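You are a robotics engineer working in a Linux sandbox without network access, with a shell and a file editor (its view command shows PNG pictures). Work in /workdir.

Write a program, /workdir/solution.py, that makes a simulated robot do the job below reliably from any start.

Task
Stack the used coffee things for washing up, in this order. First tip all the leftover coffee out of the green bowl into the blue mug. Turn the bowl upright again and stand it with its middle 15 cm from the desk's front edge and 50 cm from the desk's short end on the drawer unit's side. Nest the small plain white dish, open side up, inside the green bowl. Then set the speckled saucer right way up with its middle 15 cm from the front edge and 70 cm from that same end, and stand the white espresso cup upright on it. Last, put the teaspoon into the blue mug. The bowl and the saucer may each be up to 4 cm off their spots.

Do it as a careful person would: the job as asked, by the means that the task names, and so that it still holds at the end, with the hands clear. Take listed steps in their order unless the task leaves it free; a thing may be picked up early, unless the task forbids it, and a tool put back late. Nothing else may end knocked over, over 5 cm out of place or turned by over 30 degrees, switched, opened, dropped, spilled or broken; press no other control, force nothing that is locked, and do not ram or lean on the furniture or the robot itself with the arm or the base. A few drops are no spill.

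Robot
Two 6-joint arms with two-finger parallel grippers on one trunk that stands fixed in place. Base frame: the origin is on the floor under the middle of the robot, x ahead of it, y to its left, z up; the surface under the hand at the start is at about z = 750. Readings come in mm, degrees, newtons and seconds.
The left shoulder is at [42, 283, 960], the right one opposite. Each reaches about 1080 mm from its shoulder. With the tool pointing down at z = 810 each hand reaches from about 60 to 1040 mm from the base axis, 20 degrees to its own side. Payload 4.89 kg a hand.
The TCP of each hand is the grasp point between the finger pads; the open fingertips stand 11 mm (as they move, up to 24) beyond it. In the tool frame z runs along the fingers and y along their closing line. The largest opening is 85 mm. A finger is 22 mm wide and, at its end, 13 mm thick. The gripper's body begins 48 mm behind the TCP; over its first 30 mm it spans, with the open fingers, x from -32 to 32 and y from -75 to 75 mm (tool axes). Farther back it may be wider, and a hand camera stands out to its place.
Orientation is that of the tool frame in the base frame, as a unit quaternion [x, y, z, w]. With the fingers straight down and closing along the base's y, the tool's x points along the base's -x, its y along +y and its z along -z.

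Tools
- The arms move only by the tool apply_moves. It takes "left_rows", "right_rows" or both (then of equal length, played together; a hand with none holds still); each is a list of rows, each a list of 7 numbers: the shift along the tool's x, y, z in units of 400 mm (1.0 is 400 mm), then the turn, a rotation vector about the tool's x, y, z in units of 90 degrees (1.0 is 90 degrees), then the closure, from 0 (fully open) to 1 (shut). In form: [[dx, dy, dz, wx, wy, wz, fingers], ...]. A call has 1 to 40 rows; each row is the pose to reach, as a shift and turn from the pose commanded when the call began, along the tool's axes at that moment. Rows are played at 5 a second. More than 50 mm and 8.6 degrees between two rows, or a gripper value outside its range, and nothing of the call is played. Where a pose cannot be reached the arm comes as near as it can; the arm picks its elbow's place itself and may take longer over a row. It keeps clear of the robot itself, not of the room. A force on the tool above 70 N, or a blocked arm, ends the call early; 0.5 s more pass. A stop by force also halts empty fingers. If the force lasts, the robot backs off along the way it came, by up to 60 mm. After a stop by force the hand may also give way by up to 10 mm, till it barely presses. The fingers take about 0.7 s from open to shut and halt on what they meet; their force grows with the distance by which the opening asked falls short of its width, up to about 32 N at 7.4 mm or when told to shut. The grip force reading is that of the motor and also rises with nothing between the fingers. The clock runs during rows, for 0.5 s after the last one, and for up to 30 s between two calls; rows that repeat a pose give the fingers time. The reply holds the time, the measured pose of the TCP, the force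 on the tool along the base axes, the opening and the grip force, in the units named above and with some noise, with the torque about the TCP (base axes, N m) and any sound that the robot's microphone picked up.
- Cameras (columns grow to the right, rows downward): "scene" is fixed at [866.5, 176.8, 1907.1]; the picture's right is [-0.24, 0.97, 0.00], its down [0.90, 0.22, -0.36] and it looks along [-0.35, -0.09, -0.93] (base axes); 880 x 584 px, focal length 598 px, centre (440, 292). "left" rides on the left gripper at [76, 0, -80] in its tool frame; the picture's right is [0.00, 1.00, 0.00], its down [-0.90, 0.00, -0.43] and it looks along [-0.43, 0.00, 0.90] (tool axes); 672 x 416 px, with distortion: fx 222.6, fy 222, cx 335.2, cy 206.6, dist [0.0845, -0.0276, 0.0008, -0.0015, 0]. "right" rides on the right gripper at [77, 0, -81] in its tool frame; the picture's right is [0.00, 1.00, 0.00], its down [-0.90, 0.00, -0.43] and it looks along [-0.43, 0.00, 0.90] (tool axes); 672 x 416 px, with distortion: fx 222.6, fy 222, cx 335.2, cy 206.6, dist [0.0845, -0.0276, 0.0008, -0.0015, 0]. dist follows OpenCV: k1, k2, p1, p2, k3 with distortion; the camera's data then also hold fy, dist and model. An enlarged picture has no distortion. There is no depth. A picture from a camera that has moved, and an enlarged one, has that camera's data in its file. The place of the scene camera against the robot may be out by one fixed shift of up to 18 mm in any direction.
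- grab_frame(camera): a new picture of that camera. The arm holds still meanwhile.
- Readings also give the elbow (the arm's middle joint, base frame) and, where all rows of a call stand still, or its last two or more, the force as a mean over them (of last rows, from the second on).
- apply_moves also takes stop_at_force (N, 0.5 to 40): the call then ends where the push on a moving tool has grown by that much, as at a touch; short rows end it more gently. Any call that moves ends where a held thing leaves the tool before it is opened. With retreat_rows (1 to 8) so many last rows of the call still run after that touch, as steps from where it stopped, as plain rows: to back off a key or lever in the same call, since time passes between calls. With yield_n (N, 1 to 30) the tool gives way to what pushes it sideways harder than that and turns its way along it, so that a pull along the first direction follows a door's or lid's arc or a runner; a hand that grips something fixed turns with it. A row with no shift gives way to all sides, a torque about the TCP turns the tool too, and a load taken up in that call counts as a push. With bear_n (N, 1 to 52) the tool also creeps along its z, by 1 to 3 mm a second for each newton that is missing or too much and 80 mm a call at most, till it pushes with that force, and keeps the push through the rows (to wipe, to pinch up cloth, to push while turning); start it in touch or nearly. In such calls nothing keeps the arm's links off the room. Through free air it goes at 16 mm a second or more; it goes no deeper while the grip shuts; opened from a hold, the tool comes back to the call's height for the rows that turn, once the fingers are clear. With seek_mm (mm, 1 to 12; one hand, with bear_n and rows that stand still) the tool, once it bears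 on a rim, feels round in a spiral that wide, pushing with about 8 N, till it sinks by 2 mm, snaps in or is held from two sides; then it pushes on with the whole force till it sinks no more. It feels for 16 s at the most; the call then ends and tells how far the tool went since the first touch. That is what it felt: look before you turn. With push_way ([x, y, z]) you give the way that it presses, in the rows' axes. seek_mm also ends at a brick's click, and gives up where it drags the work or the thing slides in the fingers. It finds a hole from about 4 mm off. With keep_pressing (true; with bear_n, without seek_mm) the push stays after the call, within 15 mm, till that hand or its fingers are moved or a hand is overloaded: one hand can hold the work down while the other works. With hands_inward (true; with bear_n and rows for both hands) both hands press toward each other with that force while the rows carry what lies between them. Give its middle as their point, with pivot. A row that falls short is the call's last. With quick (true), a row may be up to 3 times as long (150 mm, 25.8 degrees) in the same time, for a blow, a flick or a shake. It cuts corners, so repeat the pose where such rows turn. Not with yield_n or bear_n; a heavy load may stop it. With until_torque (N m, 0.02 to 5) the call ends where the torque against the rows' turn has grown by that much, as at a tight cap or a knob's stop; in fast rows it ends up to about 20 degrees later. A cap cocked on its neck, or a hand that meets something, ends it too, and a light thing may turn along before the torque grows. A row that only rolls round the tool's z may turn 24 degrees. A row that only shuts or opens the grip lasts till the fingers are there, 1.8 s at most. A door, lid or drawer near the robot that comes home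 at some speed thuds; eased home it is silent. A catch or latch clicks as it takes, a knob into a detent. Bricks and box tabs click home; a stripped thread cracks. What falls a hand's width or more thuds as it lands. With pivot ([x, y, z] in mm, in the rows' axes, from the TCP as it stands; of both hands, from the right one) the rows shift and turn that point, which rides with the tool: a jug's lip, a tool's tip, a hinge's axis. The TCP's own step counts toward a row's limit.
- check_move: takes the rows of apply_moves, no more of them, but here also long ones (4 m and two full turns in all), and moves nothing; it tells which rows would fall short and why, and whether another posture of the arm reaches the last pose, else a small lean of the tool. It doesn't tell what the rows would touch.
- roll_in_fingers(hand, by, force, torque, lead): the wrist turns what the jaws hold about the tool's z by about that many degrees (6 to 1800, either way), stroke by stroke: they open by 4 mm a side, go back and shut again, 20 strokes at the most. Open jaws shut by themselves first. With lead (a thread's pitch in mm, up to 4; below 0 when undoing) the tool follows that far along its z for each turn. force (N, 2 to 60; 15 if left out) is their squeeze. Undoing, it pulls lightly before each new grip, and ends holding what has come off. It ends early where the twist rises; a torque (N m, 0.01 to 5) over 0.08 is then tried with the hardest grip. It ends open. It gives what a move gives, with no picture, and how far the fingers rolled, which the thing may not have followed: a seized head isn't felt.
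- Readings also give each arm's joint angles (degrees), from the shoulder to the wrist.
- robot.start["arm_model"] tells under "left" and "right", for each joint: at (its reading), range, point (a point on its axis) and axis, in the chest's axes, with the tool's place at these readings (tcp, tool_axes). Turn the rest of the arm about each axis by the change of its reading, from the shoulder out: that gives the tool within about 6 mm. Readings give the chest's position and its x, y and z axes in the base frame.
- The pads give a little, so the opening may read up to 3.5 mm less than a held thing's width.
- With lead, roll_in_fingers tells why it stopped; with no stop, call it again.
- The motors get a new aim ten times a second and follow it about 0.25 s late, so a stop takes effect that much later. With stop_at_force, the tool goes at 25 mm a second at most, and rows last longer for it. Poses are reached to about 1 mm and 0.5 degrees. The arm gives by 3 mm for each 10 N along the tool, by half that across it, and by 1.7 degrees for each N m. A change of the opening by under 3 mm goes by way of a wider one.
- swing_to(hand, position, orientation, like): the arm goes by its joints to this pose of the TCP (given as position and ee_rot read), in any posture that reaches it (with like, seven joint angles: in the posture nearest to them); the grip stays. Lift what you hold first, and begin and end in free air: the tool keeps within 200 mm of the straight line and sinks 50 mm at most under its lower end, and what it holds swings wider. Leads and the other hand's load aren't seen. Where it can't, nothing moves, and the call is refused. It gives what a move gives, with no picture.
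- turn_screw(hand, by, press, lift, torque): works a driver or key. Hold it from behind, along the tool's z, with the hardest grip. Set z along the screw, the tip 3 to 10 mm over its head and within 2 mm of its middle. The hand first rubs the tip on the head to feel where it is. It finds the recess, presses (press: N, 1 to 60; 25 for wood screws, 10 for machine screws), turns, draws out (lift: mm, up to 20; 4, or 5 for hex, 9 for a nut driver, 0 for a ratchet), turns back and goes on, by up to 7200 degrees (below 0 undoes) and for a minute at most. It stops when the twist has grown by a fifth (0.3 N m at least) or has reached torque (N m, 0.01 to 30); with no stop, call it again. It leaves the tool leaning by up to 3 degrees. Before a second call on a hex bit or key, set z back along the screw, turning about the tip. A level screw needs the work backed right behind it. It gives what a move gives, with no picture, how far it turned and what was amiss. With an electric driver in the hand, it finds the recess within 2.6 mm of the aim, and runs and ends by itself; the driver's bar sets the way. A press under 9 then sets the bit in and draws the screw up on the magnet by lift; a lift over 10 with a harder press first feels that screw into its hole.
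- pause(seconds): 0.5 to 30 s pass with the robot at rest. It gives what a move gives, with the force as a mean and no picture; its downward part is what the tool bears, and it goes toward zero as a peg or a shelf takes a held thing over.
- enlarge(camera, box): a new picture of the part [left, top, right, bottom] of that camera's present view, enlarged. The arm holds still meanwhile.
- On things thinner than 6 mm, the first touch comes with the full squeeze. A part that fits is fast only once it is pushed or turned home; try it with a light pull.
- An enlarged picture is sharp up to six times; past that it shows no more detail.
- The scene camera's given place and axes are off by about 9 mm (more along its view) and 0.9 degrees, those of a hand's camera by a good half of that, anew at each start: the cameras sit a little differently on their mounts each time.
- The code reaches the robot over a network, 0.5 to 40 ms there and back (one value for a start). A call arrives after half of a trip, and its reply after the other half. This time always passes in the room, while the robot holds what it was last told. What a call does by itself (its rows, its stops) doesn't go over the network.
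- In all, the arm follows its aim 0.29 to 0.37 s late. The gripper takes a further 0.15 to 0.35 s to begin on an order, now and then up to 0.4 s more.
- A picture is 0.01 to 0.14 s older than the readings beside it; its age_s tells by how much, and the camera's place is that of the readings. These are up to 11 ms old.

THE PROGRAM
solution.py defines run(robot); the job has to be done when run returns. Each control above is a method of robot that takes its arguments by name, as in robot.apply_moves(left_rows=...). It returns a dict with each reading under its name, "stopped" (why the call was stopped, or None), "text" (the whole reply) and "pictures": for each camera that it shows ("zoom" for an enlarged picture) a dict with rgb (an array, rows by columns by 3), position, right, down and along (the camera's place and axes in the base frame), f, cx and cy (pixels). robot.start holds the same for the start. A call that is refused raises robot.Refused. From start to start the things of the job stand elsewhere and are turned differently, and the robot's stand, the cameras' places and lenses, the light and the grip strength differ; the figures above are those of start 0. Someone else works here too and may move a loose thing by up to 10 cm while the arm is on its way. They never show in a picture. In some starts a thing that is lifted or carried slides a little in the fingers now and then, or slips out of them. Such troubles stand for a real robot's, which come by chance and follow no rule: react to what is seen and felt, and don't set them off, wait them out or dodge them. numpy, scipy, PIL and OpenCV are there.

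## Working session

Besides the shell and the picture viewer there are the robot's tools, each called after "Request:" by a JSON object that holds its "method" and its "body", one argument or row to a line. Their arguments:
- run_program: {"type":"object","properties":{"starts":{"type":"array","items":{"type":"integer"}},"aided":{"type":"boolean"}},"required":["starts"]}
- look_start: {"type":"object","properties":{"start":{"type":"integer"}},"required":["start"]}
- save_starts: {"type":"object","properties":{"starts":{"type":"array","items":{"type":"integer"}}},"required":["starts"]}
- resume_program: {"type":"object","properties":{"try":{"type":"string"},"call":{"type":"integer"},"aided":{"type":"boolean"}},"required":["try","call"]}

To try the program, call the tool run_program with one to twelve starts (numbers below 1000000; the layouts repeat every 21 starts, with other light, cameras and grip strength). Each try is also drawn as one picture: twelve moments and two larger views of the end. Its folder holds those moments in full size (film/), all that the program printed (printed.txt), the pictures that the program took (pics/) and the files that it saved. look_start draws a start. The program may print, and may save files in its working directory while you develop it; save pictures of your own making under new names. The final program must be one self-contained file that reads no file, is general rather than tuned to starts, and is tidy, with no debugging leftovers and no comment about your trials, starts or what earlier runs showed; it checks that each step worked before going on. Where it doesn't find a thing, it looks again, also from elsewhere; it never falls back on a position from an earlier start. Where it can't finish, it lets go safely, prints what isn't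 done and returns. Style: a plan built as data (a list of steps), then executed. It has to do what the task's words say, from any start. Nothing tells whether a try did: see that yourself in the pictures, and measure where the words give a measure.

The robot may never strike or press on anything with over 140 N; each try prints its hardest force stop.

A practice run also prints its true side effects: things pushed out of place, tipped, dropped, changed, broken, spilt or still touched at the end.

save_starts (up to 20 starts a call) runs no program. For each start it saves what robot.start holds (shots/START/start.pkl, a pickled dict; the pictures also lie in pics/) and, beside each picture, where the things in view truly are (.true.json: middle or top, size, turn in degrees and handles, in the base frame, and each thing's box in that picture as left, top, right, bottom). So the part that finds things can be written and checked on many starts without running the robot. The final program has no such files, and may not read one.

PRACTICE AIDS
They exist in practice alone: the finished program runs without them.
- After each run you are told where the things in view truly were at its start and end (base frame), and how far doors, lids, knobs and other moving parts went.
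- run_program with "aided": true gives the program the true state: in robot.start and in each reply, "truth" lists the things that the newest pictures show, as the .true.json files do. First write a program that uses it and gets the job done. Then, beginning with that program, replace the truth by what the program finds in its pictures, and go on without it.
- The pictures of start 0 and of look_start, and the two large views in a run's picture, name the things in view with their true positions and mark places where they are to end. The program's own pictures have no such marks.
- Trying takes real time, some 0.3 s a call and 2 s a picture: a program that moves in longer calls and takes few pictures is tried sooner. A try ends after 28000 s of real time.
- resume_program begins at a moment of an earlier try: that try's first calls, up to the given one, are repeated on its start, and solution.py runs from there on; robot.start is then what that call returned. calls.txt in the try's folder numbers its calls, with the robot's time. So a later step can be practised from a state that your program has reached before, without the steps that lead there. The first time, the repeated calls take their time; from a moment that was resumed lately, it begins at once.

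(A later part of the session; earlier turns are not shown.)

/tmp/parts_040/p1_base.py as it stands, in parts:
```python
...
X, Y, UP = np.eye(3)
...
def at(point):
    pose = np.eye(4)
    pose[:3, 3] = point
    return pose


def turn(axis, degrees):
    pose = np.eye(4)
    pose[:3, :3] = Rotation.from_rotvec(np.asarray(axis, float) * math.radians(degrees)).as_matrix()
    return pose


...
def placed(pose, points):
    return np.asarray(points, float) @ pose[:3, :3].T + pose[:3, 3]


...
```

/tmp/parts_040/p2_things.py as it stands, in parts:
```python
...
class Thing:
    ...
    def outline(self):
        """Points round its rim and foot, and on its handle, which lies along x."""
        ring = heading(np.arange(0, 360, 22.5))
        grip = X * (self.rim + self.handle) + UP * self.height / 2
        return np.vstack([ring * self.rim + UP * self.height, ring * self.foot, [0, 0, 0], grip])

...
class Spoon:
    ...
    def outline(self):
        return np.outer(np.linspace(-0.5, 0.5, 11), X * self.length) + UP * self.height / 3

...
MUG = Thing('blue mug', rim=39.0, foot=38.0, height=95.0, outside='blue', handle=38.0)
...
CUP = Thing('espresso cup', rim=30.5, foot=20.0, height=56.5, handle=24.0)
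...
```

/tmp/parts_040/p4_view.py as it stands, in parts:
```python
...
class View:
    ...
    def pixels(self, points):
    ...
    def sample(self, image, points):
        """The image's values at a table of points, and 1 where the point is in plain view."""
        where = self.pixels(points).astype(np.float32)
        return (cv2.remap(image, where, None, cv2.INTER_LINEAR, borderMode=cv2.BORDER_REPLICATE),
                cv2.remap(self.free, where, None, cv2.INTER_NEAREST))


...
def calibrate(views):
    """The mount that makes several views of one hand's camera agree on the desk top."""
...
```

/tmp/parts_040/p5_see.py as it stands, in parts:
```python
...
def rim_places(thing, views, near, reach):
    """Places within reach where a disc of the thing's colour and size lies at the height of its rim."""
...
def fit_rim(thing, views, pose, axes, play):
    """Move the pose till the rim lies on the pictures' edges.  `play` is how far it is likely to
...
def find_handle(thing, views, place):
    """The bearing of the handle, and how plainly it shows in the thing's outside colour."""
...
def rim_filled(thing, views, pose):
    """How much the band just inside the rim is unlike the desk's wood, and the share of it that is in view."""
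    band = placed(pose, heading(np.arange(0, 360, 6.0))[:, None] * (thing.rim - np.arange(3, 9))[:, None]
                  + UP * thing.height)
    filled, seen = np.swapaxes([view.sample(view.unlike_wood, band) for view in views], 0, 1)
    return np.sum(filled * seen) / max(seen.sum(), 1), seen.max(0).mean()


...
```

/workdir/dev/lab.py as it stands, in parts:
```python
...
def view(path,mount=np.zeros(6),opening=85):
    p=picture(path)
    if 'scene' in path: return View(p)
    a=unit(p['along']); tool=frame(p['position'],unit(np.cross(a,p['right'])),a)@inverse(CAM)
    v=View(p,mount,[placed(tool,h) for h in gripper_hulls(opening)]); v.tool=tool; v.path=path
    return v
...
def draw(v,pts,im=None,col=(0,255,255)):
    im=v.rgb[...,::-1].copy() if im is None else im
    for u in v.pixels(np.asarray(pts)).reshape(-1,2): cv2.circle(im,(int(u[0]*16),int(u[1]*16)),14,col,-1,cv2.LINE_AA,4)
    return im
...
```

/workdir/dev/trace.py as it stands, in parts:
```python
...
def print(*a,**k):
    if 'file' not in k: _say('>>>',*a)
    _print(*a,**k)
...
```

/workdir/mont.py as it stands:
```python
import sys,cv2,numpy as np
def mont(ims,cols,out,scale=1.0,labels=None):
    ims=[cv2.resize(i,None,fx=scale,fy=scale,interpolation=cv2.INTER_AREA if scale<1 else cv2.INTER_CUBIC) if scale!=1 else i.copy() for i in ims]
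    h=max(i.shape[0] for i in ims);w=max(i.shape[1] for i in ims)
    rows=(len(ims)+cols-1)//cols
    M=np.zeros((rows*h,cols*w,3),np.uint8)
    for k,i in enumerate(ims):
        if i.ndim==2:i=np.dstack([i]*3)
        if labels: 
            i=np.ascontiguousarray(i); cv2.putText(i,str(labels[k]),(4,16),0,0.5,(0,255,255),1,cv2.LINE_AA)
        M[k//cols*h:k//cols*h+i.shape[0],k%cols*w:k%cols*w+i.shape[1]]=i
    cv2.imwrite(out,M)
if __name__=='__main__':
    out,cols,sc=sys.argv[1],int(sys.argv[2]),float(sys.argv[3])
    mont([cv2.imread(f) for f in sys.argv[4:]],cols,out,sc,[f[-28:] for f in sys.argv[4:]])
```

Request:
{"method": "run_program", "body": {
  "starts": [420,421,422,423,424,425,426,427,428,429]
}}

```text
start 420: the program ran to its end; ended at 320 s after 152 calls; force stops 0; side effects: none; picture: runs/041_start420/film.png
truly, at the start (base frame, mm): slop bowl middle [588.0, 11.0, 779.0], turned 116.0 degrees; mug middle [451.0, -274.0, 797.0], turned -145.0 degrees; side desk top top [500.0, 100.0, 750.0], turned -90.0 degrees; sugar dish middle [835.0, 211.0, 765.0], turned -90.0 degrees; saucer middle [745.0, -75.0, 758.0], turned -90.0 degrees; espresso cup middle [876.0, -156.0, 778.0], turned 146.0 degrees; teaspoon middle [845.0, 69.0, 757.0], turned 37.0 degrees; cleaning cloth middle [678.0, 243.0, 751.0]; tuner power button middle [598.0, -252.0, 770.0], slid to -0.0 (shut 0.0, open 2.0)
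truly, at the end (base frame, mm): slop bowl middle [446.0, 152.0, 779.0], turned 133.0 degrees; mug middle [451.0, -274.0, 797.0], turned -145.0 degrees; side desk top top [500.0, 100.0, 750.0], turned -90.0 degrees; sugar dish middle [446.0, 151.0, 769.0], turned -59.0 degrees; saucer middle [446.0, -51.0, 758.0], turned -164.0 degrees; espresso cup middle [439.0, -42.0, 783.0], turned 132.0 degrees; teaspoon middle [469.0, -246.0, 819.0], turned -89.0 degrees; a tuning key middle [419.0, -649.0, 773.0], turned to -0.0 degrees (shut 0.0, open 540.0); e tuning key middle [408.0, -701.0, 773.0], turned to -0.0 degrees (shut 0.0, open 540.0); d tuning key middle [506.0, -638.0, 773.0], turned to 0.0 degrees (shut 0.0, open 540.0); g tuning key middle [519.0, -693.0, 773.0], turned to 0.0 degrees (shut 0.0, open 540.0); pencil middle [680.0, 400.0, 754.0], turned 7.0 degrees
truly, parts that move: tuner power button slides from 0 (shut) to 2 (open) mm: -0 at the start, -0 to -0 on the way, -0 at the end; a tuning key turns from 0 (shut) to 540 (open) degrees: -0 at the start, -0 to -0 on the way, -0 at the end; e tuning key turns from 0 (shut) to 540 (open) degrees: -0 at the start, -0 to -0 on the way, -0 at the end; d tuning key turns from 0 (shut) to 540 (open) degrees: 0 at the start, 0 to 0 on the way, 0 at the end; g tuning key turns from 0 (shut) to 540 (open) degrees: 0 at the start, 0 to 0 on the way, 0 at the end; bass c piano key slides from 0 (shut) to 6 (open) mm: -0 at the start, -0 to -0 on the way, -0 at the end; bass d piano key slides from 0 (shut) to 6 (open) mm: -0 at the start, -0 to -0 on the way, -0 at the end; bass e piano key slides from 0 (shut) to 6 (open) mm: -0 at the start, -0 to -0 on the way, -0 at the end
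done: tip the coffee out of the green bowl into the blue mug
done: stand the green bowl 15 cm from the front edge and 50 cm from the end
done: stand the white dish in the green bowl
done: stand the saucer 15 cm from the front edge and 70 cm from the end
stand the espresso cup in the saucer: the espresso cup touched too soon on its way down
done: stand the espresso cup in the saucer
done: put the teaspoon into the blue mug
done: look over the stacks once more

start 421: the program ran to its end; ended at 307 s after 148 calls; force stops 0; side effects: none; picture: runs/041_start421/film.png
truly, at the start (base frame, mm): slop bowl middle [644.0, -42.0, 779.0], turned 165.0 degrees; mug middle [451.0, -266.0, 797.0], turned 41.0 degrees; side desk top top [550.0, 50.0, 750.0], turned -90.0 degrees; sugar dish middle [885.0, 160.0, 765.0], turned -90.0 degrees; saucer middle [795.0, -125.0, 758.0], turned -90.0 degrees; espresso cup middle [910.0, -200.0, 778.0], turned -130.0 degrees; teaspoon middle [880.0, 24.0, 757.0], turned -162.0 degrees; tuner power button middle [647.0, -302.0, 770.0], slid to -0.0 (shut 0.0, open 2.0); chromatic tuner middle [665.0, -270.0, 758.0], turned -96.0 degrees; pick middle [651.0, -165.0, 751.0], turned 112.0 degrees
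truly, at the end (base frame, mm): slop bowl middle [490.0, 88.0, 779.0], turned 71.0 degrees; mug middle [451.0, -266.0, 797.0], turned 41.0 degrees; side desk top top [550.0, 50.0, 750.0], turned -90.0 degrees; sugar dish middle [491.0, 88.0, 769.0], turned -45.0 degrees; saucer middle [499.0, -98.0, 758.0], turned -75.0 degrees; espresso cup middle [503.0, -106.0, 783.0], turned -60.0 degrees; teaspoon middle [443.0, -292.0, 817.0], turned 132.0 degrees; a tuning key middle [469.0, -699.0, 773.0], turned to -0.0 degrees (shut 0.0, open 540.0); e tuning key middle [458.0, -751.0, 773.0], turned to -0.0 degrees (shut 0.0, open 540.0); d tuning key middle [556.0, -688.0, 773.0], turned to 0.0 degrees (shut 0.0, open 540.0)
truly, parts that move: tuner power button slides from 0 (shut) to 2 (open) mm: -0 at the start, -0 to -0 on the way, -0 at the end; a tuning key turns from 0 (shut) to 540 (open) degrees: -0 at the start, -0 to -0 on the way, -0 at the end; e tuning key turns from 0 (shut) to 540 (open) degrees: -0 at the start, -0 to -0 on the way, -0 at the end; d tuning key turns from 0 (shut) to 540 (open) degrees: 0 at the start, 0 to 0 on the way, 0 at the end; bass c piano key slides from 0 (shut) to 6 (open) mm: -0 at the start, -0 to -0 on the way, -0 at the end; top drawer unit drawer slides from 0 (shut) to 455 (open) mm: 0 at the start, 0 to 0 on the way, 0 at the end; desk lamp switch slides from 0 (shut) to 2 (open) mm: -0 at the start, -0 to -0 on the way, -0 at the end; bass d piano key slides from 0 (shut) to 6 (open) mm: -0 at the start, -0 to -0 on the way, -0 at the end
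done: tip the coffee out of the green bowl into the blue mug
stand the green bowl 15 cm from the front edge and 50 cm from the end: stopped in row 15 (right hand): the held thing left the tool; the commanded pose is now the measured one
stand the green bowl 15 cm from the front edge and 50 cm from the end: the green bowl is not where it was
done: stand the green bowl 15 cm from the front edge and 50 cm from the end
done: stand the white dish in the green bowl
done: stand the saucer 15 cm from the front edge and 70 cm from the end
done: stand the espresso cup in the saucer
put the teaspoon into the blue mug: stopped in row 10 (right hand): the held thing left the tool; the commanded pose is now the measured one
done: put the teaspoon into the blue mug
done: look over the stacks once more

start 422: the program ran to its end; ended at 335 s after 147 calls; force stops 0; side effects: none; picture: runs/041_start422/film.png
truly, at the start (base frame, mm): slop bowl middle [699.0, -46.0, 779.0], turned 100.0 degrees; mug middle [477.0, -385.0, 797.0], turned -129.0 degrees; side desk top top [600.0, 50.0, 750.0], turned -90.0 degrees; sugar dish middle [935.0, 160.0, 765.0], turned -90.0 degrees; saucer middle [845.0, -125.0, 758.0], turned -90.0 degrees; espresso cup middle [968.0, -202.0, 778.0], turned 168.0 degrees; teaspoon middle [930.0, -7.0, 757.0], turned -172.0 degrees
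truly, at the end (base frame, mm): slop bowl middle [545.0, 101.0, 779.0], turned 56.0 degrees; mug middle [477.0, -385.0, 797.0], turned -129.0 degrees; side desk top top [600.0, 50.0, 750.0], turned -90.0 degrees; sugar dish middle [542.0, 98.0, 769.0], turned -58.0 degrees; saucer middle [548.0, -98.0, 758.0], turned -75.0 degrees; espresso cup middle [537.0, -107.0, 783.0], turned -140.0 degrees; teaspoon middle [480.0, -387.0, 819.0], turned 60.0 degrees; a tuning key middle [519.0, -699.0, 773.0], turned to -0.0 degrees (shut 0.0, open 540.0); e tuning key middle [508.0, -751.0, 773.0], turned to -0.0 degrees (shut 0.0, open 540.0)
truly, parts that move: tuner power button slides from 0 (shut) to 2 (open) mm: -0 at the start, -0 to -0 on the way, -0 at the end; a tuning key turns from 0 (shut) to 540 (open) degrees: -0 at the start, -0 to -0 on the way, -0 at the end; e tuning key turns from 0 (shut) to 540 (open) degrees: -0 at the start, -0 to -0 on the way, -0 at the end; bass c piano key slides from 0 (shut) to 6 (open) mm: -0 at the start, -0 to -0 on the way, -0 at the end; bass c sharp piano key slides from 0 (shut) to 6 (open) mm: -0 at the start, -0 to -0 on the way, -0 at the end; d tuning key turns from 0 (shut) to 540 (open) degrees: 0 at the start, 0 to 0 on the way, 0 at the end; top drawer unit drawer slides from 0 (shut) to 455 (open) mm: 0 at the start, 0 to 0 on the way, 0 at the end; desk lamp switch slides from 0 (shut) to 2 (open) mm: -0 at the start, -0 to -0 on the way, -0 at the end
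look over the desk: not seen: espresso cup
done: tip the coffee out of the green bowl into the blue mug
done: stand the green bowl 15 cm from the front edge and 50 cm from the end
done: stand the white dish in the green bowl
done: stand the saucer 15 cm from the front edge and 70 cm from the end
done: stand the espresso cup in the saucer
done: put the teaspoon into the blue mug
done: look over the stacks once more

start 423: the program ran to its end; ended at 289 s after 134 calls; force stops 0; side effects: none; picture: runs/041_start423/film.png
truly, at the start (base frame, mm): slop bowl middle [646.0, 4.0, 779.0], turned -175.0 degrees; mug middle [436.0, -328.0, 797.0], turned -24.0 degrees; side desk top top [550.0, 100.0, 750.0], turned -90.0 degrees; sugar dish middle [956.0, 96.0, 765.0], turned -176.0 degrees; saucer middle [795.0, -75.0, 758.0], turned -90.0 degrees; espresso cup middle [910.0, -150.0, 778.0], turned -130.0 degrees; teaspoon middle [828.0, 69.0, 757.0], turned 42.0 degrees; tuner power button middle [647.0, -252.0, 770.0], slid to -0.0 (shut 0.0, open 2.0); cleaning cloth middle [728.0, 243.0, 751.0]; chromatic tuner middle [665.0, -220.0, 758.0], turned -96.0 degrees
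truly, at the end (base frame, mm): slop bowl middle [501.0, 154.0, 779.0], turned 140.0 degrees; mug middle [436.0, -328.0, 797.0], turned -24.0 degrees; side desk top top [550.0, 100.0, 750.0], turned -90.0 degrees; sugar dish middle [502.0, 153.0, 769.0], turned -103.0 degrees; saucer middle [501.0, -49.0, 758.0], turned -91.0 degrees; espresso cup middle [501.0, -59.0, 783.0], turned -90.0 degrees; teaspoon middle [415.0, -338.0, 818.0], turned 76.0 degrees; a tuning key middle [469.0, -649.0, 773.0], turned to -0.0 degrees (shut 0.0, open 540.0); e tuning key middle [458.0, -701.0, 773.0], turned to -0.0 degrees (shut 0.0, open 540.0); d tuning key middle [556.0, -638.0, 773.0], turned to 0.0 degrees (shut 0.0, open 540.0); g tuning key middle [569.0, -693.0, 773.0], turned to 0.0 degrees (shut 0.0, open 540.0)
truly, parts that move: tuner power button slides from 0 (shut) to 2 (open) mm: -0 at the start, -0 to -0 on the way, -0 at the end; bass c piano key slides from 0 (shut) to 6 (open) mm: -0 at the start, -0 to -0 on the way, -0 at the end; bass d piano key slides from 0 (shut) to 6 (open) mm: -0 at the start, -0 to -0 on the way, -0 at the end; bass e piano key slides from 0 (shut) to 6 (open) mm: -0 at the start, -0 to -0 on the way, -0 at the end; top drawer unit drawer slides from 0 (shut) to 455 (open) mm: 0 at the start, 0 to 0 on the way, 0 at the end; a tuning key turns from 0 (shut) to 540 (open) degrees: -0 at the start, -0 to -0 on the way, -0 at the end; d tuning key turns from 0 (shut) to 540 (open) degrees: 0 at the start, 0 to 0 on the way, 0 at the end; e tuning key turns from 0 (shut) to 540 (open) degrees: -0 at the start, -0 to -0 on the way, -0 at the end
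done: tip the coffee out of the green bowl into the blue mug
done: stand the green bowl 15 cm from the front edge and 50 cm from the end
done: stand the white dish in the green bowl
done: stand the saucer 15 cm from the front edge and 70 cm from the end
stand the espresso cup in the saucer: the espresso cup is not where it was
done: stand the espresso cup in the saucer
done: put the teaspoon into the blue mug
done: look over the stacks once more

start 424: the program ran to its end; ended at 278 s after 127 calls; force stops 0; side effects: none; picture: runs/041_start424/film.png
truly, at the start (base frame, mm): slop bowl middle [670.0, 55.0, 779.0], turned -90.0 degrees; mug middle [490.0, -270.0, 797.0], turned -75.0 degrees; side desk top top [550.0, 100.0, 750.0], turned -90.0 degrees; sugar dish middle [885.0, 210.0, 765.0], turned -90.0 degrees; saucer middle [795.0, -75.0, 758.0], turned -90.0 degrees; espresso cup middle [910.0, -150.0, 778.0], turned -130.0 degrees; teaspoon middle [916.0, 49.0, 757.0], turned 168.0 degrees
truly, at the end (base frame, mm): slop bowl middle [500.0, 153.0, 779.0], turned -72.0 degrees; mug middle [490.0, -270.0, 797.0], turned -75.0 degrees; side desk top top [550.0, 100.0, 750.0], turned -90.0 degrees; sugar dish middle [500.0, 153.0, 769.0], turned -61.0 degrees; saucer middle [496.0, -48.0, 758.0], turned -164.0 degrees; espresso cup middle [499.0, -58.0, 783.0], turned -75.0 degrees; teaspoon middle [472.0, -265.0, 819.0], turned 45.0 degrees; a tuning key middle [469.0, -649.0, 773.0], turned to -0.0 degrees (shut 0.0, open 540.0); e tuning key middle [458.0, -701.0, 773.0], turned to -0.0 degrees (shut 0.0, open 540.0); d tuning key middle [556.0, -638.0, 773.0], turned to 0.0 degrees (shut 0.0, open 540.0); g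 tuning key middle [569.0, -693.0, 773.0], turned to 0.0 degrees (shut 0.0, open 540.0)
truly, parts that move: tuner power button slides from 0 (shut) to 2 (open) mm: -0 at the start, -0 to -0 on the way, -0 at the end; a tuning key turns from 0 (shut) to 540 (open) degrees: -0 at the start, -0 to -0 on the way, -0 at the end; e tuning key turns from 0 (shut) to 540 (open) degrees: -0 at the start, -0 to -0 on the way, -0 at the end; d tuning key turns from 0 (shut) to 540 (open) degrees: 0 at the start, 0 to 0 on the way, 0 at the end; g tuning key turns from 0 (shut) to 540 (open) degrees: 0 at the start, 0 to 0 on the way, 0 at the end; bass c piano key slides from 0 (shut) to 6 (open) mm: -0 at the start, -0 to -0 on the way, -0 at the end; bass d piano key slides from 0 (shut) to 6 (open) mm: -0 at the start, -0 to -0 on the way, -0 at the end; bass e piano key slides from 0 (shut) to 6 (open) mm: -0 at the start, -0 to -0 on the way, -0 at the end
done: tip the coffee out of the green bowl into the blue mug
done: stand the green bowl 15 cm from the front edge and 50 cm from the end
done: stand the white dish in the green bowl
done: stand the saucer 15 cm from the front edge and 70 cm from the end
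done: stand the espresso cup in the saucer
done: put the teaspoon into the blue mug
done: look over the stacks once more

start 425: the program ran to its end; ended at 270 s after 126 calls; force stops 0; side effects: none; picture: runs/041_start425/film.png
truly, at the start (base frame, mm): slop bowl middle [670.0, 5.0, 779.0], turned -90.0 degrees; mug middle [565.0, -358.0, 797.0], turned -90.0 degrees; side desk top top [550.0, 50.0, 750.0], turned -90.0 degrees; sugar dish middle [885.0, 160.0, 765.0], turned -90.0 degrees; saucer middle [795.0, -125.0, 758.0], turned -90.0 degrees; espresso cup middle [910.0, -200.0, 778.0], turned -130.0 degrees; teaspoon middle [871.0, 21.0, 757.0], turned -160.0 degrees; tuner power button middle [647.0, -302.0, 770.0], slid to -0.0 (shut 0.0, open 2.0); chromatic tuner middle [665.0, -270.0, 758.0], turned -96.0 degrees; pick middle [651.0, -165.0, 751.0], turned 112.0 degrees
truly, at the end (base frame, mm): slop bowl middle [501.0, 103.0, 779.0], turned -74.0 degrees; mug middle [565.0, -358.0, 797.0], turned -90.0 degrees; side desk top top [550.0, 50.0, 750.0], turned -90.0 degrees; sugar dish middle [501.0, 102.0, 769.0], turned -44.0 degrees; saucer middle [504.0, -98.0, 758.0], turned -73.0 degrees; espresso cup middle [505.0, -109.0, 783.0], turned -80.0 degrees; teaspoon middle [565.0, -357.0, 818.0], turned 86.0 degrees; a tuning key middle [469.0, -699.0, 773.0], turned to -0.0 degrees (shut 0.0, open 540.0); e tuning key middle [458.0, -751.0, 773.0], turned to -0.0 degrees (shut 0.0, open 540.0); d tuning key middle [556.0, -688.0, 773.0], turned to 0.0 degrees (shut 0.0, open 540.0)
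truly, parts that move: tuner power button slides from 0 (shut) to 2 (open) mm: -0 at the start, -0 to -0 on the way, -0 at the end; a tuning key turns from 0 (shut) to 540 (open) degrees: -0 at the start, -0 to -0 on the way, -0 at the end; e tuning key turns from 0 (shut) to 540 (open) degrees: -0 at the start, -0 to -0 on the way, -0 at the end; d tuning key turns from 0 (shut) to 540 (open) degrees: 0 at the start, 0 to 0 on the way, 0 at the end; g tuning key turns from 0 (shut) to 540 (open) degrees: 0 at the start, 0 to 0 on the way, 0 at the end; bass c piano key slides from 0 (shut) to 6 (open) mm: -0 at the start, -0 to -0 on the way, -0 at the end; bass d piano key slides from 0 (shut) to 6 (open) mm: -0 at the start, -0 to -0 on the way, -0 at the end; bass e piano key slides from 0 (shut) to 6 (open) mm: -0 at the start, -0 to -0 on the way, -0 at the end
done: tip the coffee out of the green bowl into the blue mug
done: stand the green bowl 15 cm from the front edge and 50 cm from the end
done: stand the white dish in the green bowl
done: stand the saucer 15 cm from the front edge and 70 cm from the end
done: stand the espresso cup in the saucer
done: put the teaspoon into the blue mug
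done: look over the stacks once more

start 426: the program ran to its end; ended at 389 s after 185 calls; force stops 0; side effects: none; picture: runs/041_start426/film.png
truly, at the start (base frame, mm): slop bowl middle [620.0, 5.0, 779.0], turned -90.0 degrees; mug middle [429.0, -382.0, 797.0], turned 23.0 degrees; side desk top top [500.0, 50.0, 750.0], turned -90.0 degrees; sugar dish middle [1008.0, 29.0, 765.0], turned 169.0 degrees; saucer middle [745.0, -125.0, 758.0], turned -90.0 degrees; espresso cup middle [860.0, -200.0, 778.0], turned -130.0 degrees; teaspoon middle [781.0, 3.0, 757.0], turned -19.0 degrees; tuner power button middle [597.0, -302.0, 770.0], slid to -0.0 (shut 0.0, open 2.0); chromatic tuner middle [615.0, -270.0, 758.0], turned -96.0 degrees
truly, at the end (base frame, mm): slop bowl middle [449.0, 101.0, 779.0], turned -157.0 degrees; mug middle [429.0, -382.0, 797.0], turned 23.0 degrees; side desk top top [500.0, 50.0, 750.0], turned -90.0 degrees; sugar dish middle [451.0, 98.0, 769.0], turned -87.0 degrees; saucer middle [451.0, -104.0, 758.0], turned -93.0 degrees; espresso cup middle [455.0, -113.0, 783.0], turned -60.0 degrees; teaspoon middle [409.0, -373.0, 818.0], turned -76.0 degrees; a tuning key middle [419.0, -699.0, 773.0], turned to -0.0 degrees (shut 0.0, open 540.0); e tuning key middle [408.0, -751.0, 773.0], turned to -0.0 degrees (shut 0.0, open 540.0); d tuning key middle [506.0, -688.0, 773.0], turned to 0.0 degrees (shut 0.0, open 540.0); g tuning key middle [519.0, -743.0, 773.0], turned to 0.0 degrees (shut 0.0, open 540.0); pencil middle [680.0, 350.0, 754.0], turned 7.0 degrees
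truly, parts that move: tuner power button slides from 0 (shut) to 2 (open) mm: -0 at the start, -0 to -0 on the way, -0 at the end; a tuning key turns from 0 (shut) to 540 (open) degrees: -0 at the start, -0 to -0 on the way, -0 at the end; e tuning key turns from 0 (shut) to 540 (open) degrees: -0 at the start, -0 to -0 on the way, -0 at the end; g tuning key turns from 0 (shut) to 540 (open) degrees: 0 at the start, 0 to 0 on the way, 0 at the end; bass c piano key slides from 0 (shut) to 6 (open) mm: -0 at the start, -0 to -0 on the way, -0 at the end; bass d piano key slides from 0 (shut) to 6 (open) mm: -0 at the start, -0 to -0 on the way, -0 at the end; bass c sharp piano key slides from 0 (shut) to 6 (open) mm: -0 at the start, -0 to -0 on the way, -0 at the end; d tuning key turns from 0 (shut) to 540 (open) degrees: 0 at the start, 0 to 0 on the way, 0 at the end
done: tip the coffee out of the green bowl into the blue mug
done: stand the green bowl 15 cm from the front edge and 50 cm from the end
stand the white dish in the green bowl: the white dish touched too soon on its way down
stand the white dish in the green bowl: the green bowl is not where it was
done: stand the green bowl 15 cm from the front edge and 50 cm from the end
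done: stand the white dish in the green bowl
done: stand the saucer 15 cm from the front edge and 70 cm from the end
done: stand the espresso cup in the saucer
done: put the teaspoon into the blue mug
done: look over the stacks once more

start 427: the program ran to its end; ended at 338 s after 151 calls; force stops 0; side effects: none; picture: runs/041_start427/film.png
truly, at the start (base frame, mm): slop bowl middle [620.0, 105.0, 779.0], turned -90.0 degrees; mug middle [441.0, -174.0, 797.0], turned -7.0 degrees; side desk top top [500.0, 150.0, 750.0], turned -90.0 degrees; sugar dish middle [835.0, 260.0, 765.0], turned -90.0 degrees; saucer middle [745.0, -25.0, 758.0], turned -90.0 degrees; espresso cup middle [887.0, -105.0, 778.0], turned 26.0 degrees; teaspoon middle [849.0, 102.0, 757.0], turned 153.0 degrees
truly, at the end (base frame, mm): slop bowl middle [449.0, 206.0, 779.0], turned -80.0 degrees; mug middle [440.0, -175.0, 797.0], turned -7.0 degrees; side desk top top [500.0, 150.0, 750.0], turned -90.0 degrees; sugar dish middle [446.0, 207.0, 769.0], turned -44.0 degrees; saucer middle [446.0, 1.0, 758.0], turned -164.0 degrees; espresso cup middle [441.0, 10.0, 783.0], turned 115.0 degrees; teaspoon middle [407.0, -180.0, 818.0], turned 31.0 degrees; a tuning key middle [419.0, -599.0, 773.0], turned to -0.0 degrees (shut 0.0, open 540.0); e tuning key middle [408.0, -651.0, 773.0], turned to -0.0 degrees (shut 0.0, open 540.0); d tuning key middle [506.0, -588.0, 773.0], turned to 0.0 degrees (shut 0.0, open 540.0); g tuning key middle [519.0, -643.0, 773.0], turned to 0.0 degrees (shut 0.0, open 540.0)
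truly, parts that move: tuner power button slides from 0 (shut) to 2 (open) mm: -0 at the start, -0 to -0 on the way, -0 at the end; a tuning key turns from 0 (shut) to 540 (open) degrees: -0 at the start, -0 to -0 on the way, -0 at the end; e tuning key turns from 0 (shut) to 540 (open) degrees: -0 at the start, -0 to -0 on the way, -0 at the end; d tuning key turns from 0 (shut) to 540 (open) degrees: 0 at the start, 0 to 0 on the way, 0 at the end; g tuning key turns from 0 (shut) to 540 (open) degrees: 0 at the start, 0 to 0 on the way, 0 at the end; bass c piano key slides from 0 (shut) to 6 (open) mm: -0 at the start, -0 to -0 on the way, -0 at the end; desk lamp switch slides from 0 (shut) to 2 (open) mm: -0 at the start, -0 to -0 on the way, -0 at the end
done: tip the coffee out of the green bowl into the blue mug
done: stand the green bowl 15 cm from the front edge and 50 cm from the end
done: stand the white dish in the green bowl
done: stand the saucer 15 cm from the front edge and 70 cm from the end
done: stand the espresso cup in the saucer
put the teaspoon into the blue mug: the teaspoon is not in the fingers
put the teaspoon into the blue mug: the teaspoon is not in the fingers
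done: put the teaspoon into the blue mug
done: look over the stacks once more

start 428: the program ran to its end; ended at 285 s after 128 calls; force stops 0; side effects: none; picture: runs/041_start428/film.png
truly, at the start (base frame, mm): slop bowl middle [620.0, 105.0, 779.0], turned -90.0 degrees; mug middle [386.0, -265.0, 797.0], turned -112.0 degrees; side desk top top [500.0, 150.0, 750.0], turned -90.0 degrees; sugar dish middle [835.0, 260.0, 765.0], turned -90.0 degrees; saucer middle [745.0, -25.0, 758.0], turned -90.0 degrees; espresso cup middle [860.0, -100.0, 778.0], turned -130.0 degrees; teaspoon middle [893.0, 139.0, 757.0], turned -134.0 degrees; tuner power button middle [597.0, -202.0, 770.0], slid to -0.0 (shut 0.0, open 2.0); chromatic tuner middle [615.0, -170.0, 758.0], turned -96.0 degrees; pick middle [709.0, -196.0, 750.0], turned -36.0 degrees; coffee machine power button middle [909.0, -492.0, 994.0], slid to -0.0 (shut 0.0, open 2.0); bass c piano key middle [740.0, -429.0, 777.0], slid to -0.0 (shut 0.0, open 6.0); pick middle [696.0, -154.0, 750.0], turned 147.0 degrees; bass d piano key middle [741.0, -449.0, 777.0], slid to -0.0 (shut 0.0, open 6.0); bass c sharp piano key middle [760.0, -438.0, 781.0], slid to -0.0 (shut 0.0, open 6.0); bass e piano key middle [741.0, -470.0, 777.0], slid to -0.0 (shut 0.0, open 6.0)
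truly, at the end (base frame, mm): slop bowl middle [446.0, 204.0, 779.0], turned -121.0 degrees; mug middle [387.0, -265.0, 797.0], turned -111.0 degrees; side desk top top [500.0, 150.0, 750.0], turned -90.0 degrees; sugar dish middle [449.0, 206.0, 769.0], turned -46.0 degrees; saucer middle [446.0, 4.0, 758.0], turned -164.0 degrees; espresso cup middle [448.0, -4.0, 783.0], turned -75.0 degrees; teaspoon middle [379.0, -254.0, 818.0], turned 20.0 degrees; a tuning key middle [419.0, -599.0, 773.0], turned to -0.0 degrees (shut 0.0, open 540.0); e tuning key middle [408.0, -651.0, 773.0], turned to -0.0 degrees (shut 0.0, open 540.0); d tuning key middle [506.0, -588.0, 773.0], turned to 0.0 degrees (shut 0.0, open 540.0); g tuning key middle [519.0, -643.0, 773.0], turned to 0.0 degrees (shut 0.0, open 540.0)
truly, parts that move: tuner power button slides from 0 (shut) to 2 (open) mm: -0 at the start, -0 to -0 on the way, -0 at the end; coffee machine power button slides from 0 (shut) to 2 (open) mm: -0 at the start, -0 to -0 on the way, -0 at the end; bass c piano key slides from 0 (shut) to 6 (open) mm: -0 at the start, -0 to -0 on the way, -0 at the end; bass d piano key slides from 0 (shut) to 6 (open) mm: -0 at the start, -0 to -0 on the way, -0 at the end; bass c sharp piano key slides from 0 (shut) to 6 (open) mm: -0 at the start, -0 to -0 on the way, -0 at the end; bass e piano key slides from 0 (shut) to 6 (open) mm: -0 at the start, -0 to -0 on the way, -0 at the end; top drawer unit drawer slides from 0 (shut) to 455 (open) mm: 0 at the start, 0 to 0 on the way, 0 at the end; desk lamp switch slides from 0 (shut) to 2 (open) mm: -0 at the start, -0 to -0 on the way, -0 at the end
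done: tip the coffee out of the green bowl into the blue mug
done: stand the green bowl 15 cm from the front edge and 50 cm from the end
done: stand the white dish in the green bowl
done: stand the saucer 15 cm from the front edge and 70 cm from the end
done: stand the espresso cup in the saucer
done: put the teaspoon into the blue mug
done: look over the stacks once more

start 429: the program ran to its end; ended at 305 s after 143 calls; force stops 0; side effects: none; picture: runs/041_start429/film.png
truly, at the start (base frame, mm): slop bowl middle [670.0, 105.0, 779.0], turned -90.0 degrees; mug middle [489.0, -188.0, 797.0], turned 71.0 degrees; side desk top top [550.0, 150.0, 750.0], turned -90.0 degrees; sugar dish middle [885.0, 261.0, 765.0], turned -90.0 degrees; saucer middle [795.0, -25.0, 758.0], turned -90.0 degrees; espresso cup middle [918.0, -117.0, 778.0], turned -79.0 degrees; teaspoon middle [817.0, 86.0, 757.0], turned -167.0 degrees
truly, at the end (base frame, mm): slop bowl middle [500.0, 203.0, 779.0], turned -106.0 degrees; mug middle [489.0, -188.0, 797.0], turned 71.0 degrees; side desk top top [550.0, 150.0, 750.0], turned -90.0 degrees; sugar dish middle [501.0, 206.0, 769.0], turned -61.0 degrees; saucer middle [500.0, 3.0, 758.0], turned -89.0 degrees; espresso cup middle [511.0, 2.0, 783.0], turned -14.0 degrees; teaspoon middle [495.0, -216.0, 818.0], turned 134.0 degrees; a tuning key middle [469.0, -599.0, 773.0], turned to -0.0 degrees (shut 0.0, open 540.0); e tuning key middle [458.0, -651.0, 773.0], turned to -0.0 degrees (shut 0.0, open 540.0); d tuning key middle [556.0, -588.0, 773.0], turned to 0.0 degrees (shut 0.0, open 540.0); g tuning key middle [569.0, -643.0, 773.0], turned to 0.0 degrees (shut 0.0, open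 540.0)
truly, parts that move: tuner power button slides from 0 (shut) to 2 (open) mm: -0 at the start, -0 to -0 on the way, -0 at the end; a tuning key turns from 0 (shut) to 540 (open) degrees: -0 at the start, -0 to -0 on the way, -0 at the end; e tuning key turns from 0 (shut) to 540 (open) degrees: -0 at the start, -0 to -0 on the way, -0 at the end; d tuning key turns from 0 (shut) to 540 (open) degrees: 0 at the start, 0 to 0 on the way, 0 at the end; g tuning key turns from 0 (shut) to 540 (open) degrees: 0 at the start, 0 to 0 on the way, 0 at the end; bass c piano key slides from 0 (shut) to 6 (open) mm: -0 at the start, -0 to -0 on the way, -0 at the end; bass d piano key slides from 0 (shut) to 6 (open) mm: -0 at the start, -0 to -0 on the way, -0 at the end; bass e piano key slides from 0 (shut) to 6 (open) mm: -0 at the start, -0 to -0 on the way, -0 at the end
tip the coffee out of the green bowl into the blue mug: the blue mug is not where it was
tip the coffee out of the green bowl into the blue mug: the blue mug is not where it was
done: tip the coffee out of the green bowl into the blue mug
done: stand the green bowl 15 cm from the front edge and 50 cm from the end
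done: stand the white dish in the green bowl
done: stand the saucer 15 cm from the front edge and 70 cm from the end
done: stand the espresso cup in the saucer
done: put the teaspoon into the blue mug
done: look over the stacks once more
```

```bash
cd /workdir; cp solution.py /tmp/solution_041.py; ls runs/041_start429/film runs/041_start429/pics | tr '\n' ' '; echo; sed -n 24,50p runs/041_start429/calls.txt | cut -c1-160
```

```text
runs/041_start429/film: 00_0s.png 01_25s.png 02_61s.png 03_83s.png 04_104s.png 05_123s.png 06_148s.png 07_167s.png 08_202s.png 09_242s.png 10_273s.png 11_305s.png  runs/041_start429/pics: 000_left.json 000_left.png 000_right.json 000_right.png 000_scene.json 000_scene.png 002_left.json 002_left.png 005_right.json 005_right.png 008_right.json 008_right.png 010_right.json 010_right.png 015_left.json 015_left.png 018_left.json 018_left.png 020_left.json 020_left.png 025_right.json 025_right.png 027_right.json 027_right.png 032_right.json 032_right.png 036_right.json 036_right.png 040_right.json 040_right.png 042_right.json 042_right.png 046_right.json 046_right.png 050_right.json 050_right.png 052_right.json 052_right.png 056_right.json 056_right.png 064_right.json 064_right.png 067_right.json 067_right.png 074_right.json 074_right.png 078_left.json 078_left.png 081_left.json 081_left.png 085_left.json 085_left.png 088_left.json 088_left.png 090_left.json 090_left.png 097_left.json 097_left.png 101_right.json 101_right.png 103_right.json 103_right.png 109_right.json 109_right.png 111_right.json 111_right.png 120_right.json 120_right.png 122_right.json 122_right.png 125_right.json 125_right.png 129_right.json 129_right.png 131_right.json 131_right.png 134_right.json 134_right.png 140_right.json 140_right.png 144_left.json 144_left.png 151_left.json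 151_left.png 153_left.json 153_left.png 155_left.json 155_left.png 161_left.json 161_left.png 163_left.json 163_left.png 165_left.json 165_left.png 167_left.json 167_left.png 169_left.json 169_left.png 
24 68.7 s apply_moves
25 70.4 s apply_moves
26 70.4 s grab_frame
27 77.2 s apply_moves
28 80.0 s apply_moves
29 80.1 s grab_frame
30 83.1 s apply_moves
31 85.8 s apply_moves
32 85.8 s grab_frame
33 87.5 s pause
34 87.5 s grab_frame
35 90.4 s apply_moves
36 93.2 s apply_moves
37 93.2 s grab_frame
38 96.3 s apply_moves
39 99.0 s apply_moves
40 99.0 s grab_frame
41 100.7 s pause
42 100.7 s grab_frame
43 103.5 s apply_moves
44 106.4 s apply_moves
45 106.4 s grab_frame
46 108.8 s apply_moves
47 116.8 s apply_moves
48 119.9 s pause
49 123.3 s apply_moves
50 126.6 s apply_moves
```

View /workdir/runs/041_start429/film.png

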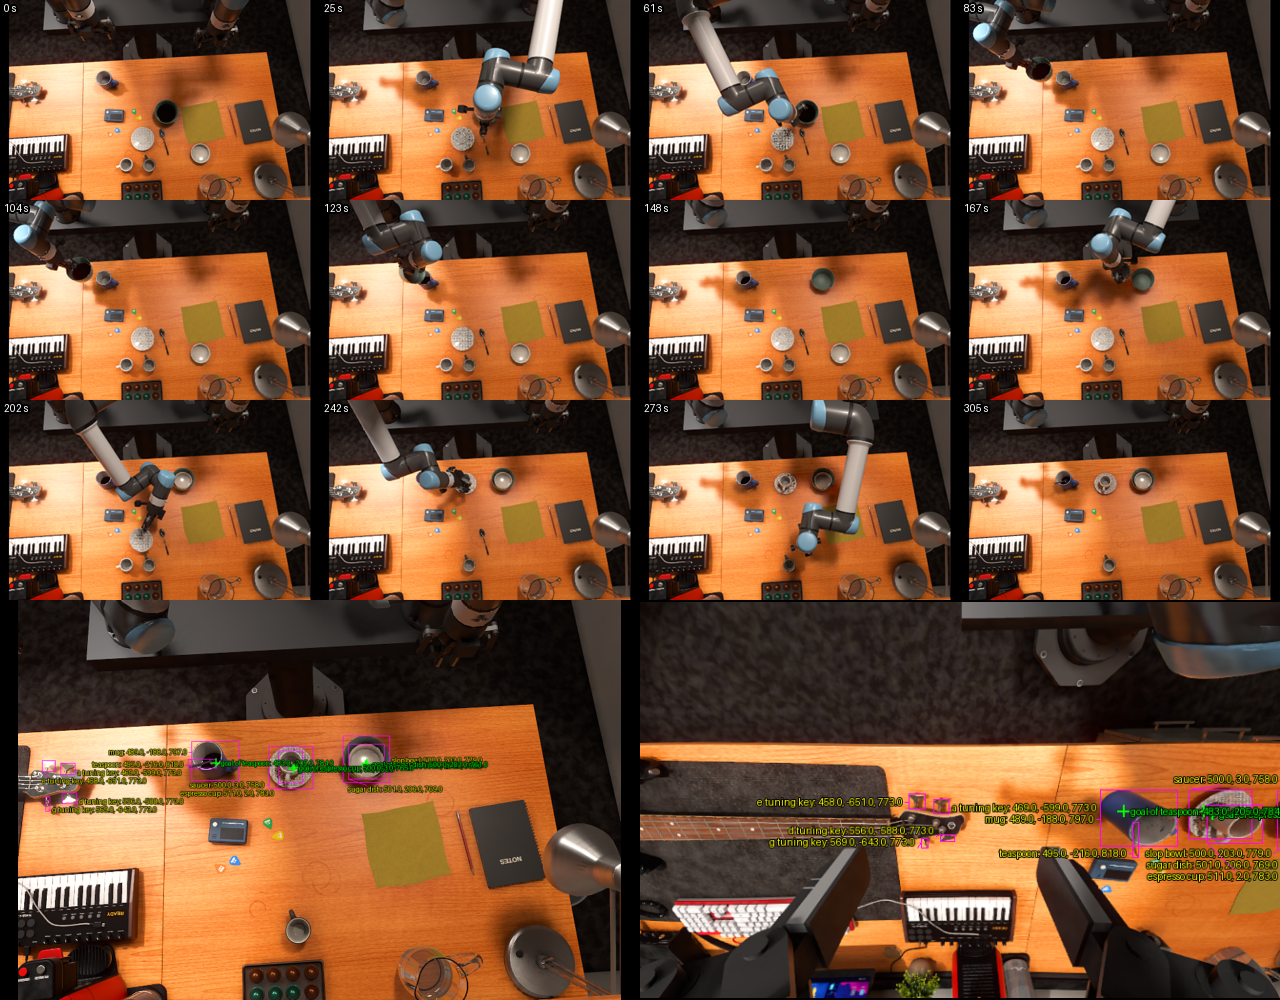

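```bash
cd /workdir; cat > dev/t47.py <<'E'
exec(open('/workdir/dev/lab.py').read())
d='runs/041_start429'
m=calibrate([view(f'{d}/pics/{n}_right') for n in ('005','008','010')]); print(m.round(2))
ims=[]
for n in ('036','046','056'):
    v=view(f'{d}/pics/{n}_right',m,4); p=at([489,-188,750])@turn(UP,71)@at(-19*X)
    pose,share=fit_rim(MUG,[v],p,p,np.array([3.5,3.5,0,0,0,0])); print(n,(pose-p)[:3,3].round(1),share,rim_filled(MUG,[v],pose))
    ims.append(draw(v,placed(p,MUG.outline()[:16])))
d='runs/041_start422'; fs=sorted(f[:-4] for f in glob.glob(d+'/pics/*.png') if '/000' not in f)
vs=[]
for side,ff in (('right',fs[1:4]),('left',fs[4:7])):
    m=calibrate([view(f) for f in ff]); vs+=[view(f,m) for f in ff]; print(ff[0],m.round(2))
p=at([968,-202,750])@turn(UP,168)@at(-12*X)
print(p[:3,3],rim_places(CUP,vs,np.array([780,-120,750.]),430))
pose,share=fit_rim(CUP,vs,p,p,np.array([3.5,3.5,0,0,0,0])); print(pose[:3,3],share,rim_filled(CUP,vs,pose),find_handle(CUP,vs,pose[:3,3]))
for v in vs:
    if v.sample(v.free,placed(p,CUP.outline())[None])[1].mean()>.5:
        c=v.pixels(p[:3,3]+UP*30).astype(int); im=cv2.copyMakeBorder(draw(v,placed(p,CUP.outline()[32:])),100,100,100,100,0); ims.append(cv2.resize(im[c[1]+48:c[1]+152,c[0]+16:c[0]+184],(672,416)))
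mont(ims,3,'v/a.png',.7,['']*len(ims))
E
python dev/t47.py
```

```text
[ 3.74 -0.57 15.29 -0.03 -0.07 -0.03]
036 [1.6 2.4 0. ] 0.6428571428571429 (np.float32(0.9421808), np.float32(0.6638889))
046 [0.8 4.6 0. ] 0.6607142857142857 (np.float32(0.90416646), np.float32(0.6611111))
056 [1.  4.7 0. ] 0.6071428571428571 (np.float32(0.9733192), np.float32(0.6527778))
runs/041_start422/pics/006_right [-0.81  0.08  7.91  0.06 -0.15 -0.12]
runs/041_start422/pics/016_left [ 0.19  5.25 -2.22  0.12  0.08 -0.5 ]
[ 979.73777121 -204.49494029  750.        ] [(array([974., -96., 750.]), np.float32(0.8016389)), (array([ 980., -204.,  750.]), np.float32(0.54697025)), (array([1060., -428.,  750.]), np.float32(0.2500714))]
[ 981.16038709 -204.27480202  750.        ] 0.9369369369369369 (np.float32(0.99917835), np.float32(1.0)) (np.float64(170.0), np.float32(0.6424483))
```

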